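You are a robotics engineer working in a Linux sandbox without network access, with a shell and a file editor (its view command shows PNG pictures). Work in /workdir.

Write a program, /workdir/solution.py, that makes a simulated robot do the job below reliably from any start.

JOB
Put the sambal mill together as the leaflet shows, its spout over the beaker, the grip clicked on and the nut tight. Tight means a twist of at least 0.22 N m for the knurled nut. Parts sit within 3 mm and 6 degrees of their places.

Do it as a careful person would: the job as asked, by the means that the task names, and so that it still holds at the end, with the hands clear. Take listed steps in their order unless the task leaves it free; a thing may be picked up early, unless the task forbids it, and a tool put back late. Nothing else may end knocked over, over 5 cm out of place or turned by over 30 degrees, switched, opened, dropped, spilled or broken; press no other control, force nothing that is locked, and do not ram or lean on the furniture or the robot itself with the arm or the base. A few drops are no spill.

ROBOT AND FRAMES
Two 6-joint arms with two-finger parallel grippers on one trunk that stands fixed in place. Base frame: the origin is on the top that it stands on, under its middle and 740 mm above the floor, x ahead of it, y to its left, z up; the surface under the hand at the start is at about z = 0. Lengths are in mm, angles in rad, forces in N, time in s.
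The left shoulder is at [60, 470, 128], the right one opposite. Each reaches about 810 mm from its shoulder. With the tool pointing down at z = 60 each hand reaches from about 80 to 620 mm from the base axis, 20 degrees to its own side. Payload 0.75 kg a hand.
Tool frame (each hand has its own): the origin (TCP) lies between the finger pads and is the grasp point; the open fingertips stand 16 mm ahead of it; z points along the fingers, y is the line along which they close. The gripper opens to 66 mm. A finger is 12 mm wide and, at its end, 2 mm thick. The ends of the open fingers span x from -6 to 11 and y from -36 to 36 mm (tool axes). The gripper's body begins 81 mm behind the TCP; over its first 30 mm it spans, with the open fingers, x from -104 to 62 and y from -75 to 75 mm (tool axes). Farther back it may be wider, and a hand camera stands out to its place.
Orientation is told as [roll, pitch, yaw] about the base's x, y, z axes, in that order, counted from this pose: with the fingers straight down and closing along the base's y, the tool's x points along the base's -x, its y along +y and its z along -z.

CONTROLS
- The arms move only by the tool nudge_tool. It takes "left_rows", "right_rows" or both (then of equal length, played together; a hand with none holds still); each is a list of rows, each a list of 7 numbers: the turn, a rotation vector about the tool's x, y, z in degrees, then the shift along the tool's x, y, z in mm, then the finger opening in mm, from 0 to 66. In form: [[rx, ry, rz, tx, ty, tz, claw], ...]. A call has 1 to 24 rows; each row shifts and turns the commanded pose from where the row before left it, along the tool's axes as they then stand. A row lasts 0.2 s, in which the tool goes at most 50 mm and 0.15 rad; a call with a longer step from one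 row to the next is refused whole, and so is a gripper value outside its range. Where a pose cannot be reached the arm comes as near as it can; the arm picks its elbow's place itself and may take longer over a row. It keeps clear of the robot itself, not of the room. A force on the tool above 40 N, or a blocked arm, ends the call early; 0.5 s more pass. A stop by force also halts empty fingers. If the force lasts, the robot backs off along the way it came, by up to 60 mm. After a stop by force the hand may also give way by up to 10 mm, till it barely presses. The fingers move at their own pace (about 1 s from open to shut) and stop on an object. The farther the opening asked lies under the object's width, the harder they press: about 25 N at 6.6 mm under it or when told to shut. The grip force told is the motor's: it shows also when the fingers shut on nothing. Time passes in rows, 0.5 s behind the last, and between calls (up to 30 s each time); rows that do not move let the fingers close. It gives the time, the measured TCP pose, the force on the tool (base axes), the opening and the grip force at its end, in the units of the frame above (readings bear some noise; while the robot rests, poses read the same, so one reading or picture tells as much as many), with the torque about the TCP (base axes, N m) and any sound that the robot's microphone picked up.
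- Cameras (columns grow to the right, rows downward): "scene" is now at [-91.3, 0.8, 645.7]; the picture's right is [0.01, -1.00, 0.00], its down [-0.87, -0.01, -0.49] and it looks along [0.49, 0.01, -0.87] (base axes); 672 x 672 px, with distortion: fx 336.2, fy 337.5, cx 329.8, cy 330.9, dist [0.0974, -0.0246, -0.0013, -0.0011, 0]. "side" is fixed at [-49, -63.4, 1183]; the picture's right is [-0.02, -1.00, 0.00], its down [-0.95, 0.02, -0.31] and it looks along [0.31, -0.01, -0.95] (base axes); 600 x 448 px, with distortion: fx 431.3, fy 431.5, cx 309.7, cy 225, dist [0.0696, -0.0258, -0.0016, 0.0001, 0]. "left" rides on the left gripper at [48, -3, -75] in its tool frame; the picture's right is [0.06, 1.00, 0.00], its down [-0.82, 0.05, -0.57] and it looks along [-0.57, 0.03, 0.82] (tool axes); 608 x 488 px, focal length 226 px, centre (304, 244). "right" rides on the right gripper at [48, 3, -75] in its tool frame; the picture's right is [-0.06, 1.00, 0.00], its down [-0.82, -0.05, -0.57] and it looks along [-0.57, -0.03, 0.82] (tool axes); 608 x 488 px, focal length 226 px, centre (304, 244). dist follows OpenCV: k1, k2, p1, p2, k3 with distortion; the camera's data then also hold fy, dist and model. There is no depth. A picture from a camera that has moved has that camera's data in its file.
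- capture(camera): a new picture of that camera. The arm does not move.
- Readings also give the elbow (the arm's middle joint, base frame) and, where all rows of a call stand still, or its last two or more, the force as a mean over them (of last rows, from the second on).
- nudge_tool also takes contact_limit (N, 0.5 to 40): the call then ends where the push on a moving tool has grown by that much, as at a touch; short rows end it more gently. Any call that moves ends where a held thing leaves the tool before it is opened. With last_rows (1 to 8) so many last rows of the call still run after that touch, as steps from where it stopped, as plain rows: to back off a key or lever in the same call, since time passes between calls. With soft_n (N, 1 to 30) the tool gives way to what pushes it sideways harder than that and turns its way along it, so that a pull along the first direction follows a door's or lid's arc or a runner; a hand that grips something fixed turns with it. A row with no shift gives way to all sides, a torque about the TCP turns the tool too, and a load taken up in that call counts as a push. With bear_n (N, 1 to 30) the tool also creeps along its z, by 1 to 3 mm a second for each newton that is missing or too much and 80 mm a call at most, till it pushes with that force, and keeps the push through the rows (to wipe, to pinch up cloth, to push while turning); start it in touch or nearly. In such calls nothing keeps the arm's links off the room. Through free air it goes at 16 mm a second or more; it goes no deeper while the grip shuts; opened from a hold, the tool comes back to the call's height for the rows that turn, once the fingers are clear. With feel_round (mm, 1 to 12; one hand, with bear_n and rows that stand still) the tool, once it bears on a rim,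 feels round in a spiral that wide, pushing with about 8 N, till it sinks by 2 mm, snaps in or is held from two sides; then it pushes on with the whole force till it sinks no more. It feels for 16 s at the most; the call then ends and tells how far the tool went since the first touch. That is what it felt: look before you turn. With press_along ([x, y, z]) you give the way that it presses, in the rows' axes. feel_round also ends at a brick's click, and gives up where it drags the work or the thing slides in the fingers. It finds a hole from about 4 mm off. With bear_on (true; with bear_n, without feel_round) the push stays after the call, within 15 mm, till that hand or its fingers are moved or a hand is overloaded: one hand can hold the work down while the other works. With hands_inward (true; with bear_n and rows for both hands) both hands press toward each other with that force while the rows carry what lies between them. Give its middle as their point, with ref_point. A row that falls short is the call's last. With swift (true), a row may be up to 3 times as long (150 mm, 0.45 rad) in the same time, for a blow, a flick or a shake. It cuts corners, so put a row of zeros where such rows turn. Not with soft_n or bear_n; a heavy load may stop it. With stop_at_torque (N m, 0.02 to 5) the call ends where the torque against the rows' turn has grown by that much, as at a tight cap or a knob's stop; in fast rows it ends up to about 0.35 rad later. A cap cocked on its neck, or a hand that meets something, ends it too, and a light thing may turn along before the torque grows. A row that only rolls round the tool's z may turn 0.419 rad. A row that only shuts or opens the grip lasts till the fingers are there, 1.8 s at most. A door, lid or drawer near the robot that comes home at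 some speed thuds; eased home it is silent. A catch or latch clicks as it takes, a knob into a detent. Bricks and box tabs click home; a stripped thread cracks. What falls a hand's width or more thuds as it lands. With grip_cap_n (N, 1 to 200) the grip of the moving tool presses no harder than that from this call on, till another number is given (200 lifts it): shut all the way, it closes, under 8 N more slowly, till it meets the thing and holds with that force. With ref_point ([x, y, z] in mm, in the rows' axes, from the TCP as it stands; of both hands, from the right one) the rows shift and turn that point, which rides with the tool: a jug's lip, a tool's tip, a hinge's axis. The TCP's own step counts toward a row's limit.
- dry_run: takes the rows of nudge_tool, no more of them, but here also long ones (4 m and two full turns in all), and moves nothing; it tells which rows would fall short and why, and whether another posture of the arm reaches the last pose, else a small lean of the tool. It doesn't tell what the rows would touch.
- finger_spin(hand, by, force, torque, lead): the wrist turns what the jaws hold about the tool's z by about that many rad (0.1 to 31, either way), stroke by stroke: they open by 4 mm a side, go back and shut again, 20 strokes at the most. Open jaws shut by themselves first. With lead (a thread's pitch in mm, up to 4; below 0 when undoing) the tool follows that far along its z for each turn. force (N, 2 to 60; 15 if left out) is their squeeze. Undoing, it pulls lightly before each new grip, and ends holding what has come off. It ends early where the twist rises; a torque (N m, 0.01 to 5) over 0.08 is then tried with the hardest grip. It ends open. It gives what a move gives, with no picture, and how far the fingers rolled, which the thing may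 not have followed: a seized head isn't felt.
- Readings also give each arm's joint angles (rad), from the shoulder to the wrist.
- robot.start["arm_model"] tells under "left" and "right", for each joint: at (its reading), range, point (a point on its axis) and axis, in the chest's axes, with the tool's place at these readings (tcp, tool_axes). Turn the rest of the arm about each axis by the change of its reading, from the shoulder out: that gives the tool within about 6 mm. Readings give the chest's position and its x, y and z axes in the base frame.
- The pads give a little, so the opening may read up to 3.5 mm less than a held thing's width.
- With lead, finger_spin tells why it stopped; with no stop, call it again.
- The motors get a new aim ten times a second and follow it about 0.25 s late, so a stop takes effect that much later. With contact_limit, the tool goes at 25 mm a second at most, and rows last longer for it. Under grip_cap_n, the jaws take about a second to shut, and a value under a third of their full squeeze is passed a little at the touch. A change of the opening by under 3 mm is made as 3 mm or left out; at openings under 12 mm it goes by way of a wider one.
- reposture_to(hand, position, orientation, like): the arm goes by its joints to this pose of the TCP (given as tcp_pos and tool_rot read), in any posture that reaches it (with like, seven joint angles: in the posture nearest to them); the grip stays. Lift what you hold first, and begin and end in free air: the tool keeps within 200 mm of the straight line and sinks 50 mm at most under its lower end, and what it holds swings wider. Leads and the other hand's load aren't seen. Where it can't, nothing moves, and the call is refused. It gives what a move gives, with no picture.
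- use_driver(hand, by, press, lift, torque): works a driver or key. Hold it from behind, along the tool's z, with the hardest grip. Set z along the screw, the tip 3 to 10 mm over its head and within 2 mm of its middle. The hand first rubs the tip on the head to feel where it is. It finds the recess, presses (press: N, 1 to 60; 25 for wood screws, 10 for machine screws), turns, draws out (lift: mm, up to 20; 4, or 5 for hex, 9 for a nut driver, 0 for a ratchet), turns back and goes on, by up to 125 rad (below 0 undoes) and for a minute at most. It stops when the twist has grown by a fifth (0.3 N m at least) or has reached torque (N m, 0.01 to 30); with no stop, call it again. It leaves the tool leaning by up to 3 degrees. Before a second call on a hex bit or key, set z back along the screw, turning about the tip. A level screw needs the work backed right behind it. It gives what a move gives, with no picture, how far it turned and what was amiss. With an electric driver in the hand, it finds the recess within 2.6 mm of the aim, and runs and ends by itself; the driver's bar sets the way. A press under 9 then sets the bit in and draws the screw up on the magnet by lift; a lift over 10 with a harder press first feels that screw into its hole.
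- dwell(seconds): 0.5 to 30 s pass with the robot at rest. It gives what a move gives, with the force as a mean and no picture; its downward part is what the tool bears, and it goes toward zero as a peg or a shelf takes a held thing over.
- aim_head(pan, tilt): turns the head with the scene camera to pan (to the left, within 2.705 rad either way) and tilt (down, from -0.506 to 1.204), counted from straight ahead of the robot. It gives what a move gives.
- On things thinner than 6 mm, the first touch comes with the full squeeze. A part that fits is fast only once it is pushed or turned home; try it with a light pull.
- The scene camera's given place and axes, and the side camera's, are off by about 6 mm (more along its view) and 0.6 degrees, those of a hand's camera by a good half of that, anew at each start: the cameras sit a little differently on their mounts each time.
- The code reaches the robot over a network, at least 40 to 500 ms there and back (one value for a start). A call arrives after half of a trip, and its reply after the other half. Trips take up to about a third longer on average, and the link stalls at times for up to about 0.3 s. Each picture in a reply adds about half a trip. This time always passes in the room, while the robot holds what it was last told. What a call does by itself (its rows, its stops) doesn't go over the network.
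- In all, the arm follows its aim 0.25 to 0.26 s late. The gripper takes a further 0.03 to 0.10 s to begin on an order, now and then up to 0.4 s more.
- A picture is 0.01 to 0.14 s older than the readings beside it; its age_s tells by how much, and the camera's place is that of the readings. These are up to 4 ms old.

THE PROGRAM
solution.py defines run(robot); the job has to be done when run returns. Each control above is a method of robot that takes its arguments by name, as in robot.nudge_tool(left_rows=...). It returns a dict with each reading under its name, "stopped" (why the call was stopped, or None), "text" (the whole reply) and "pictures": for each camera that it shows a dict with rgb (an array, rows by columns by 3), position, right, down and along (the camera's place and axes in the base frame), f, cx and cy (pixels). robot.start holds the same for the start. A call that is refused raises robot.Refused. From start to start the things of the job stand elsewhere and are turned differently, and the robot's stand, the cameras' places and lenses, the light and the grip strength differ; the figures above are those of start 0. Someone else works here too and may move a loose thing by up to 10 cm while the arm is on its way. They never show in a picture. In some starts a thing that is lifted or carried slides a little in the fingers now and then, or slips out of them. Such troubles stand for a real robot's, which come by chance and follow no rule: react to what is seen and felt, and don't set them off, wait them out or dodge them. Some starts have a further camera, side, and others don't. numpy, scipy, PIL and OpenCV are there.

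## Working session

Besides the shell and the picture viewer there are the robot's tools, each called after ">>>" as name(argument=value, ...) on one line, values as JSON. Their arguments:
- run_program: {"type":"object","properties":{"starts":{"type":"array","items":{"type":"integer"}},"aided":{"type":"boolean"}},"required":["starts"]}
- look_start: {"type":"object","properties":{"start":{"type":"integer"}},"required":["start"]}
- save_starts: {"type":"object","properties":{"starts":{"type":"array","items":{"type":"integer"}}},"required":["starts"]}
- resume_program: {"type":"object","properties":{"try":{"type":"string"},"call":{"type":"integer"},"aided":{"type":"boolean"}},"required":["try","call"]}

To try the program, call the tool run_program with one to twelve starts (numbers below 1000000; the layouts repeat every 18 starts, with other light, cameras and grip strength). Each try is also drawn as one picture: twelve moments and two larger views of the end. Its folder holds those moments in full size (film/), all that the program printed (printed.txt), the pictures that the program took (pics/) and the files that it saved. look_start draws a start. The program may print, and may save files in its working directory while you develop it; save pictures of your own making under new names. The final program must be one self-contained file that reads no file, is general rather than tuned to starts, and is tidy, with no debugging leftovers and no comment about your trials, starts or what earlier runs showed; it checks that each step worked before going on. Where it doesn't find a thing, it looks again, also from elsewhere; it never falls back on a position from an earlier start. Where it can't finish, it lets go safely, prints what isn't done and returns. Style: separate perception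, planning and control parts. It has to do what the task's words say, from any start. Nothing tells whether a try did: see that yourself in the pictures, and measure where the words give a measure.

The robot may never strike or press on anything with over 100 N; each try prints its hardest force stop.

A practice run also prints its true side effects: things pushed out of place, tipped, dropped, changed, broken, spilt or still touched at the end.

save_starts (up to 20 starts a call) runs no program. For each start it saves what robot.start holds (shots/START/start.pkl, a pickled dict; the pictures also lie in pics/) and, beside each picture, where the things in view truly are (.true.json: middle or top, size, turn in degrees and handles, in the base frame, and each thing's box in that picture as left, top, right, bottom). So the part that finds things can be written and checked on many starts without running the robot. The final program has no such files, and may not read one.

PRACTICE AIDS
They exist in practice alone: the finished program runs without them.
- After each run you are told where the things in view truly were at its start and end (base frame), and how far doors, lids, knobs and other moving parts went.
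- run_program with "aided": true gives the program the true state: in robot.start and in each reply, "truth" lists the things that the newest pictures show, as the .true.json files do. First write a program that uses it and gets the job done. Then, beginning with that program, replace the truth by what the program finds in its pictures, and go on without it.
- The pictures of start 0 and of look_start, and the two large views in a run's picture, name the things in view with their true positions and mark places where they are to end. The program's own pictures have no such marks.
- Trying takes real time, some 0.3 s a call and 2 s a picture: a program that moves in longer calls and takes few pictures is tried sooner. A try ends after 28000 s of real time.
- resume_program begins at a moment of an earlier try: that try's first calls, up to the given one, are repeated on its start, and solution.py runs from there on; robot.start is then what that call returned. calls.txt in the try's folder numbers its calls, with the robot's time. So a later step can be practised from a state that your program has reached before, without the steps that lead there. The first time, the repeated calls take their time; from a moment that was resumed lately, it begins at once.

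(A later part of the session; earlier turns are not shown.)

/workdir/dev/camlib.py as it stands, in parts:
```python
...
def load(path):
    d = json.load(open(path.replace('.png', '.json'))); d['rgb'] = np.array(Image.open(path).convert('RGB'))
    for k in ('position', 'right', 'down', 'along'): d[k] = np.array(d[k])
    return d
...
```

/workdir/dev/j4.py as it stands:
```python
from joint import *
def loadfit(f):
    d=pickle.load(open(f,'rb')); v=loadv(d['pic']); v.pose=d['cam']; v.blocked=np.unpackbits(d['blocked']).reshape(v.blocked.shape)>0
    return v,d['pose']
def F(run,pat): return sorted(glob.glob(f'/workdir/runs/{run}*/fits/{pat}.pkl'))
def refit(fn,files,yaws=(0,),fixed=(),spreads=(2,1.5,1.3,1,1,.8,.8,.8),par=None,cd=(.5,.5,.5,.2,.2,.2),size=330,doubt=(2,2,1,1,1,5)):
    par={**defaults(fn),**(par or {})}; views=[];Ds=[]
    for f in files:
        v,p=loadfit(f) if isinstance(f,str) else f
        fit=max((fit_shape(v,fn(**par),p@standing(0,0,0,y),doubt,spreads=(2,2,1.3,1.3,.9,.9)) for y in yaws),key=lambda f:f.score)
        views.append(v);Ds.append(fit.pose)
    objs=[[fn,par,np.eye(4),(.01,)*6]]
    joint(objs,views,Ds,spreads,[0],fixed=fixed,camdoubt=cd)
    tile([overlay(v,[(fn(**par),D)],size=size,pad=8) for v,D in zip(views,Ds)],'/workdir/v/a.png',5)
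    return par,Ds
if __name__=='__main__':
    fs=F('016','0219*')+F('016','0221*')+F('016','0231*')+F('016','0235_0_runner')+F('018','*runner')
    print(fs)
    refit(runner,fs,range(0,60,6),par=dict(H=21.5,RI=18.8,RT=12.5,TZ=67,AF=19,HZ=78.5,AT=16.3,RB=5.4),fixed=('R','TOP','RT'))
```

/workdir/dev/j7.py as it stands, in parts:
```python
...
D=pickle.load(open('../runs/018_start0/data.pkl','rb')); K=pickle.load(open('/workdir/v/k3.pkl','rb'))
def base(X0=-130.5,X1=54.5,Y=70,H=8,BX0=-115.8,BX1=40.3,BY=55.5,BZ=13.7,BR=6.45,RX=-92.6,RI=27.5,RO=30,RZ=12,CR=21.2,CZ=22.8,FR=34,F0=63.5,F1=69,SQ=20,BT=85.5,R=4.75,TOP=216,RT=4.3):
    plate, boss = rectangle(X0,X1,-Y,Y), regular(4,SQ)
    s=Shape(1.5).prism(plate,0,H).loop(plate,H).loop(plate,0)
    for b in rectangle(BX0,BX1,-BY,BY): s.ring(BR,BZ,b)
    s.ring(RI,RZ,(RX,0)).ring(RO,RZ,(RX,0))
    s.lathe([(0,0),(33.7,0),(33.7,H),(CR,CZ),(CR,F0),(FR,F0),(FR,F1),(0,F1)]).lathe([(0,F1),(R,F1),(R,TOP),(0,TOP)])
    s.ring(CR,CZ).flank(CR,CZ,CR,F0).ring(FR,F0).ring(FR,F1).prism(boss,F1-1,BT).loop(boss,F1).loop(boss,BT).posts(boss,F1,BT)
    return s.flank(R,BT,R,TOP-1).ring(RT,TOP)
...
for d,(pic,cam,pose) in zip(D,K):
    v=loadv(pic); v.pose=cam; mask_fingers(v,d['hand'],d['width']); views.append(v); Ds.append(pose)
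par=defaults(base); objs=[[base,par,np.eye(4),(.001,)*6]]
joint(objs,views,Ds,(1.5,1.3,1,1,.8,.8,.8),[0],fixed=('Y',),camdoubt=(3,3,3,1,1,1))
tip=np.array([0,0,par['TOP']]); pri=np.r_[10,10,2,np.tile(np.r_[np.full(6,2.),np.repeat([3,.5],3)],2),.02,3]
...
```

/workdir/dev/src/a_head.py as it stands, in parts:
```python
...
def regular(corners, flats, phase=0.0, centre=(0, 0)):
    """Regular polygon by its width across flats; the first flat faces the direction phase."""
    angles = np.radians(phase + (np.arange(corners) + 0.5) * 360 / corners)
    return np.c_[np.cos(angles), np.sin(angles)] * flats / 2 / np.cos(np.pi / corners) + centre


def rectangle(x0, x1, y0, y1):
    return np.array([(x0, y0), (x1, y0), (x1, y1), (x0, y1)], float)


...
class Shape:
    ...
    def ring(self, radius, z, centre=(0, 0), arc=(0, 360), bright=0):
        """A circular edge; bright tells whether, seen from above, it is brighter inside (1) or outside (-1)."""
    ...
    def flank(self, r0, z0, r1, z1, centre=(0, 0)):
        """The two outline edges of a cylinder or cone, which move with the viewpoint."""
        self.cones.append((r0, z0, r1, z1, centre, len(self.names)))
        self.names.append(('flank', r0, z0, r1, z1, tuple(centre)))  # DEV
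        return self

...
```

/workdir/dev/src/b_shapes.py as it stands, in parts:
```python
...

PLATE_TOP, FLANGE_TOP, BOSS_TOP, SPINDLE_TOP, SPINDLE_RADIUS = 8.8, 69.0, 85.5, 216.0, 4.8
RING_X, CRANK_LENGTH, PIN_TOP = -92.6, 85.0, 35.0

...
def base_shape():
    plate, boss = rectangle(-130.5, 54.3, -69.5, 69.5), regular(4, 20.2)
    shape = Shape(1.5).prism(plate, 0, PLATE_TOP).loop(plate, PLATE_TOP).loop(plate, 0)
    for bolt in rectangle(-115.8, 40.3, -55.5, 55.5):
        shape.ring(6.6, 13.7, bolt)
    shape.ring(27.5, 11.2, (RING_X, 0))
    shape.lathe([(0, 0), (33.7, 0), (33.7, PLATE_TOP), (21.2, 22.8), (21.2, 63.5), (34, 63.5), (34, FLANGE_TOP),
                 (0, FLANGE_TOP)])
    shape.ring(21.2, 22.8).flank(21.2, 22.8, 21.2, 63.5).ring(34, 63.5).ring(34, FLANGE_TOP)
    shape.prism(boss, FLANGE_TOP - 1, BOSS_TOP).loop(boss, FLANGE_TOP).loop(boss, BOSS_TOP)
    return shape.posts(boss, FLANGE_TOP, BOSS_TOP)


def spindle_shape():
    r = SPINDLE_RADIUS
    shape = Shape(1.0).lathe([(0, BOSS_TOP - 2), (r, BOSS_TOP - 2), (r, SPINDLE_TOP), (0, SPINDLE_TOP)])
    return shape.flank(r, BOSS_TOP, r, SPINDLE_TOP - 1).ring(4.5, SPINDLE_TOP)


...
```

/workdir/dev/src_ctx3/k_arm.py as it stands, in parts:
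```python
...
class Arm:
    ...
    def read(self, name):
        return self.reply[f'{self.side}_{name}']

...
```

```bash
cd /workdir/dev; sed -i "s/fixed=('Y',)/fixed=('Y','H','RO','RI','F0','CZ','FR')/; s/X0=-130.5,X1=54.5/X0=-130,X1=55/; s/s.ring(RI,RZ,(RX,0)).ring(RO,RZ,(RX,0))/s.ring(RI,RZ,(RX,0))/; s/.ring(FR,F0).ring/.ring/; s/.loop(plate,H).loop(plate,0)/.loop(plate,H)/" j7.py; OMP_NUM_THREADS=1 python j7.py; sed -i "s/.loop(plate,H)/.loop(plate,H).loop(plate,0)/" j7.py;  OMP_NUM_THREADS=1 python j7.py
```

```text
base X0=-130.2,X1=55.0,BX0=-115.2,BX1=40.3,BY=55.1,BZ=15.2,BR=6.4,RX=-92.5,RZ=13.4,CR=20.8,F1=69.1,SQ=20.0,BT=85.6,R=4.8,TOP=215.9,RT=4.2 | pose [ 0.  0. -0.] [-0.  0.  0.]
scores [0.71 0.76 0.74 0.75 0.71 0.67 0.65 0.77 0.78 0.75 0.76 0.75 0.74 0.76 0.75 0.73 0.74 0.74 0.74 0.69 0.74 0.75 0.74 0.74 0.74 0.62 0.68 0.68 0.66 0.68 0.68 0.64 0.66
 0.67 0.6  0.67 0.68 0.63 0.64 0.66 0.66 0.65 0.67 0.66 0.67 0.66 0.64 0.66 0.67 0.66]
[0.53 0.95 0.63 0.14 0.18 0.09] [-5.04  0.77 -0.   -0.09 -0.37  0.09  0.11  0.83 -0.1   0.    0.    0.    0.    0.   -0.   -0.5  -0.24  0.13  1.03  1.58  2.75 -0.    0.    0.    0.    0.    0.   -0.01
  2.64] -0.7873365899772125
[0.73 0.65 0.77 0.13 0.18 0.11] [-5.25 -0.35 -0.18 -0.17 -0.17  0.07  0.14  0.74  0.04  0.11  0.3  -0.34  0.01  0.11 -0.01 -0.65 -0.11  0.1   1.11  1.68  2.76  0.87 -0.66  0.66  0.13  0.2   0.19 -0.
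 -0.09] -0.4147999149237677
base X0=-130.4,X1=55.0,BX0=-115.5,BX1=40.3,BY=55.3,BZ=14.6,BR=6.4,RX=-92.7,RZ=13.0,CR=21.2,F1=68.8,SQ=20.0,BT=85.4,R=4.8,TOP=216.0,RT=4.2 | pose [0. 0. 0.] [-0.  0.  0.]
scores [0.71 0.78 0.77 0.76 0.74 0.71 0.69 0.79 0.79 0.77 0.78 0.75 0.75 0.77 0.74 0.72 0.74 0.74 0.74 0.69 0.74 0.75 0.74 0.74 0.74 0.64 0.7  0.68 0.69 0.71 0.65 0.65 0.67
 0.65 0.63 0.65 0.71 0.67 0.64 0.66 0.66 0.66 0.67 0.66 0.67 0.66 0.64 0.66 0.67 0.66]
[0.81 1.11 0.54 0.18 0.21 0.1 ] [-2.71 -0.12  0.19  0.04  0.03 -0.11  0.12  0.68 -0.12  0.   -0.   -0.   -0.   -0.    0.   -0.76  0.02  0.23  1.28  1.34  2.27  0.   -0.    0.    0.   -0.   -0.   -0.01
 -0.42] -0.6371033129534182
[0.7  0.59 0.67 0.13 0.19 0.07] [-4.88 -0.46 -0.18 -0.16 -0.09  0.03  0.17  0.75  0.04  0.1   0.23 -0.4   0.01  0.13 -0.   -0.7  -0.07  0.13  1.13  1.66  2.71  0.82 -0.64  0.66  0.14  0.22  0.18 -0.01
 -0.06] -0.6063367730339853
```

```bash
cd /workdir/dev; sed -i "s/H=8,BX0/H=10,BX0/; s/BZ=13.7/BZ=16/; s/RZ=12/RZ=14.5/; s/F1=69,/F1=70,/; s/BT=85.5/BT=86.5/; s/TOP=216/TOP=217/; s/CZ=22.8/CZ=24/; s/F0=63.5/F0=64/; s/views.append(v); Ds.append(pose)/views.append(v); Ds.append(pose@frame((0,0,-1.2)))/" j7.py;  OMP_NUM_THREADS=1 python j7.py; grep -h -i -E "foot_top|beaker|pan:|stone" ../runs/016_start0/*.txt | head; ls ../runs/016_start0 | head -30; python - <<'E'
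import pickle,glob
d=pickle.load(open('/workdir/runs/016_start0/fits/0378_0_base.pkl','rb'))
for t in d['truth']: print(t['name'],t['centre'],t.get('foot_top_z'),t.get('yaw'),t.get('tilt'))
E
```

```text
base X0=-130.4,X1=54.9,BX0=-115.7,BX1=40.4,BY=55.4,BZ=16.1,BR=6.5,RX=-92.9,RZ=14.7,CR=21.2,F1=70.3,SQ=20.0,BT=86.9,R=4.8,TOP=217.7,RT=4.2 | pose [0. 0. 0.] [-0.  0.  0.]
scores [0.71 0.78 0.77 0.76 0.75 0.72 0.7  0.79 0.78 0.77 0.78 0.75 0.74 0.77 0.75 0.72 0.74 0.74 0.74 0.7  0.74 0.75 0.74 0.74 0.74 0.63 0.7  0.68 0.69 0.7  0.64 0.63 0.65
 0.63 0.62 0.63 0.7  0.67 0.64 0.66 0.66 0.66 0.67 0.66 0.68 0.66 0.64 0.66 0.67 0.66]
[0.58 1.24 0.6  0.15 0.26 0.06] [-5.29 -0.98 -0.17 -0.23 -0.11 -0.11  0.1   0.8  -0.08 -0.   -0.   -0.   -0.    0.   -0.   -0.56  0.03 -0.05  1.3   1.71  3.03  0.    0.    0.   -0.    0.    0.   -0.01
 -0.45] -0.9165080679279147
[0.6  0.7  0.78 0.13 0.26 0.08] [-5.06 -0.69 -0.15 -0.2  -0.11 -0.03  0.16  0.76 -0.04  0.23  0.14 -0.43 -0.    0.1  -0.01 -0.71 -0.03  0.09  1.26  1.7   2.73  0.87 -0.5   0.38  0.16  0.18  0.18 -0.01
 -0.49] -0.9481075608507901
calls.txt
ck_crank.pkl
ck_hopper.pkl
ck_runner.pkl
ck_spacer.pkl
film
film.png
fits
log.pkl
log.txt
pics
printed.txt
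solution.py
steel beaker [249.0, 31.0, 33.0] [10.0, 55.0] 37.0 0
spouted catch pan [328.0, 30.0, 84.0] [70.0, 98.0] -89.0 0
grooved bed stone [341.0, 30.0, 85.0] [74.0, 96.0] 90.0 0
brass spacer [379.0, 31.0, 79.0] [74.0, 84.0] 171.0 0
runner stone [341.0, 31.0, 136.0] [96.0, 176.0] 18.0 0
mill hopper [343.0, 25.0, 138.0] [104.0, 172.0] 127.0 9
crank arm [360.0, -4.0, 185.0] [152.0, 219.0] -61.0 17
pressure spring [522.0, 126.0, 9.0] [0.0, 18.0] -74.0 0
knurled nut [182.0, -227.0, 8.0] [0.0, 15.0] -113.0 0
wooden crank grip [456.0, 21.0, 14.0] [-3.0, 32.0] 23.0 84
tomato [591.0, 450.0, 24.0] [4.0, 44.0] -90.0 0
leaflet [625.0, -262.0, 133.0] [0.0, 265.0] -91.0 0
tomato [586.0, 335.0, 25.0] [4.0, 47.0] -10.0 0
```

```bash
cd /workdir/dev; python - <<'E'
p='src/b_shapes.py'; s=open(p).read()
s=s.replace("8.8, 69.0, 85.5, 216.0, 4.8","10.0, 70.0, 86.5, 217.0, 4.75").replace("-92.6, 85.0, 35.0","-92.5, 85.0, 35.0")
s=s.replace("rectangle(-130.5, 54.3, -69.5, 69.5), regular(4, 20.2)","rectangle(-130, 54.8, -69.7, 69.7), regular(4, 20)")
s=s.replace("rectangle(-115.8, 40.3, -55.5, 55.5)","rectangle(-115.2, 40.2, -55.2, 55.2)").replace("shape.ring(6.6, 13.7, bolt)","shape.ring(6.45, 16, bolt)").replace("shape.ring(27.5, 11.2,","shape.ring(27.4, 14.6,")
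s=s.replace("(21.2, 22.8), (21.2, 63.5), (34, 63.5)","(21.1, 24), (21.1, 64), (34, 64)").replace("shape.ring(21.2, 22.8).flank(21.2, 22.8, 21.2, 63.5).ring(34, 63.5).ring(34, FLANGE_TOP)","shape.ring(21.1, 24).flank(21.1, 24, 21.1, 64).ring(33.8, 64).ring(33.8, FLANGE_TOP)")
s=s.replace(".ring(4.5, SPINDLE_TOP)",".ring(4.2, SPINDLE_TOP)")
open(p,'w').write(s)
E
sed -n '/\[236\]/,/\[274\]/p' ../runs/016_start0/log.txt | cut -c1-130; sed -n '/\[299\]/,/\[328\]/p' ../runs/016_start0/log.txt | cut -c1-130
```

```text
[299]   lower [ -1.59 -1.65 -70.5 ] 14.00 [ 5.1 10.3 2.9]
[300]   lower [ -0.92 0.35 -53.54] 14.00 [ 5.4 13.7 1.6]
[301]   lower [ 0.03 0.62 -40.18] 14.00 [ 6.8 12.8 1.8]
[302]   lower [ -0.05 0.19 -29.26] 14.00 [3.4 9.9 1.9]
[303]   lower [ -0.02 0.52 -18.78] 14.00 [3.1 6.2 1.6]
[304]   lower [-0.08 -0.08 -9.42] 14.00 [1.5 2.6 2.4]
[305]   lower [-0.32 -0.03 -0.93] 10.58 [0.5 1.2 2.8]
[306]   lower [0.06 0.34 1.31] 0.93 [1. 2.3 1.9]
[306] left 0.00 [1. 2.3 1.9]
[307] held hopper 0.84 1071.64 [ 0.37 0.31 -0.29 0.36 -0.34 0. ] [0.13 0.18 0.21 0.2 0.22 0.54]
[307] base right 0.65 290.13 [-8.55 -3.17 -1.04 -0.27 -0.3 -0.02]
[307] tilt [-0.7 0.87 0.53]
[315] settled 0.36
[317]   lower [ 0.21 -0.44 -11.89] 5.00 [2. 8.8 0.9]
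[318]   lower [-0.07 -0.69 -9.64] 5.00 [1.7 6.3 1.8]
[319]   lower [-1.59 -0.85 -8.87] 5.00 [1.6 6.4 5.8]
[320]   lower [-2.12 -1.2 -8.9 ] 5.00 [0.6 5.6 7.5]
[320] left 2.90 [0.6 5.6 7.5]
[322]   lower [-3.05 -1.91 -9. ] 5.00 [-0.6 3.1 10.9]
[322] left 3.00 [-0.6 3.1 10.9]
[324]   lower [-3.73 -2.14 -9.01] 5.00 [-1.7 2. 12.5]
[324] left 3.01 [-1.7 2. 12.5]
[326]   lower [-6.31 -2.6 -8.38] 5.00 [-1.6 -0.1 14.6]
[326] left 2.38 [-1.6 -0.1 14.6]
[329] TEXT stopped in row 4 (right hand): the held thing left the tool; the commanded pose is now the measured one | right joints 
[330] base right 0.59 595.23 [-8.64 -3.06 -3.47 -0.03 0.66 0.08]
[330] placed hopper 0.42 [ 1.84 -1.82 -1.51 2.17 -0.44 -0.57] [0.31 0.39 0.4 0.54 0.48 4.92]
[330] CHECKPOINT hopper 330
[330] plan crank right 0.96 True [ 16.57 7.63 130.06 43.2 39.71 78.25] [ 55.53 26.39 65.76 15.2 63.96 146.07]
[333] part crank 0.81 755.10 [-13.94 -1.98 -0.9 -0. 0. 0.02] [0.12 0.14 0.51]
[335] part crank 0.69 980.80 [-0.18 1.07 0.07 -0. -0. 0.1 ] [0.08 0.09 0.33]
[336]   lower [ -3.3 -2.33 -19.03] 12.00 [1.3 0. 4.8]
[337]   lower [-1.2 -2.22 -7.28] 12.00 [1.1 0. 3.7]
[338]   lower [ 0.25 -1.44 0.18] 7.28 [0.9 1. 4.1]
[339] at [-0.21 0.72 1.08] [-0.92 1.19 -0.26]
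[340] width 33.30 25.20
[342] held crank 0.75 751.92 [-0.29 1.28 0.81 -2.53 1.88 -0.27] [0.11 0.1 0.25 0.42 0.45 0.08]
[347] held crank 0.71 748.40 [-0. -0.1 -0.38 -0.9 0.24 -0.07] [0.1 0.09 0.27 0.39 0.38 0.08]
[347] base right 0.79 248.61 [-4.06 -0.9 -4.22 0.26 -0.98 0.12]
[347] tilt [ 1.37 -1.26 0.04]
[350]   lower [ -1.31 -2.01 -13.07] 7.00 [2.4 4.8 2.5]
[351]   lower [-0.89 -1.15 1.08] 7.00 [5.9 9.3 1.2]
[359] settled 0.86
[361]   lower [ -0.61 -1.79 -61.46] 5.00 [3.3 6.6 2. ]
[362]   lower [ -1.02 -2.2 -56.97] 5.00 [2.9 5.6 1.8]
[363]   lower [ -1.18 -2.32 -51.88] 5.00 [4.2 6.8 3.6]
[364]   lower [ -1.14 -2.5 -51.81] 5.00 [3.6 5.8 7.6]
[364] left 45.81 [3.6 5.8 7.6]
[366]   lower [ -1.06 -1.55 -35.16] 5.00 [6.6 8.4 2. ]
[367]   lower [ -1.26 -1.46 -30.66] 5.00 [4.9 9.1 2.7]
[368]   lower [ -1.25 -1.5 -30.58] 5.00 [4.4 6.7 5. ]
[369]   lower [ -1.38 -1.65 -30.6 ] 5.00 [3.7 5.9 6.7]
[369] left 24.60 [3.7 5.9 6.7]
[371]   lower [ -1.17 -1.84 -27.66] 5.00 [3.5 3.5 7.5]
[371] left 21.66 [3.5 3.5 7.5]
[373]   lower [ -1.29 -1.94 -27.65] 5.00 [2.2 3.5 9.6]
[373] left 21.65 [2.2 3.5 9.6]
[378] base right 0.84 229.07 [-2.24 -4.08 2.4 -0.07 -1.12 -0.73]
[378] placed crank 0.61 [-0.4 2.87 7.64 2.07 0.45 3.9 ] [0.17 0.17 0.74 0.68 0.6 0.15]
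[378] CHECKPOINT crank 378
[378] plan spring left 1.05 True [ -29.49 37.84 78.06 -27.24 47.05 -118.73] [ -50.32 16.35 77.89 -19.03 64.53 -136.16]
[381] part spring 0.39 177.79 [ 1.31 6.77 -2.45 0. 0. 0. ] [0.27 0.23 2.07]
[381] Traceback (most recent call last):
  File "solution.py", line 1551, in run
    job.fit(n); checkpoint(job, n)
    ~~~~~~~^^^
  File "solution.py", line 1491, in fit
    held = self.take(name, move)
  File "solution.py", line 1358, in take
    raise Trouble(f'the {name} is not where it was')
<run_path>.Trouble: the spring is not where it was
```

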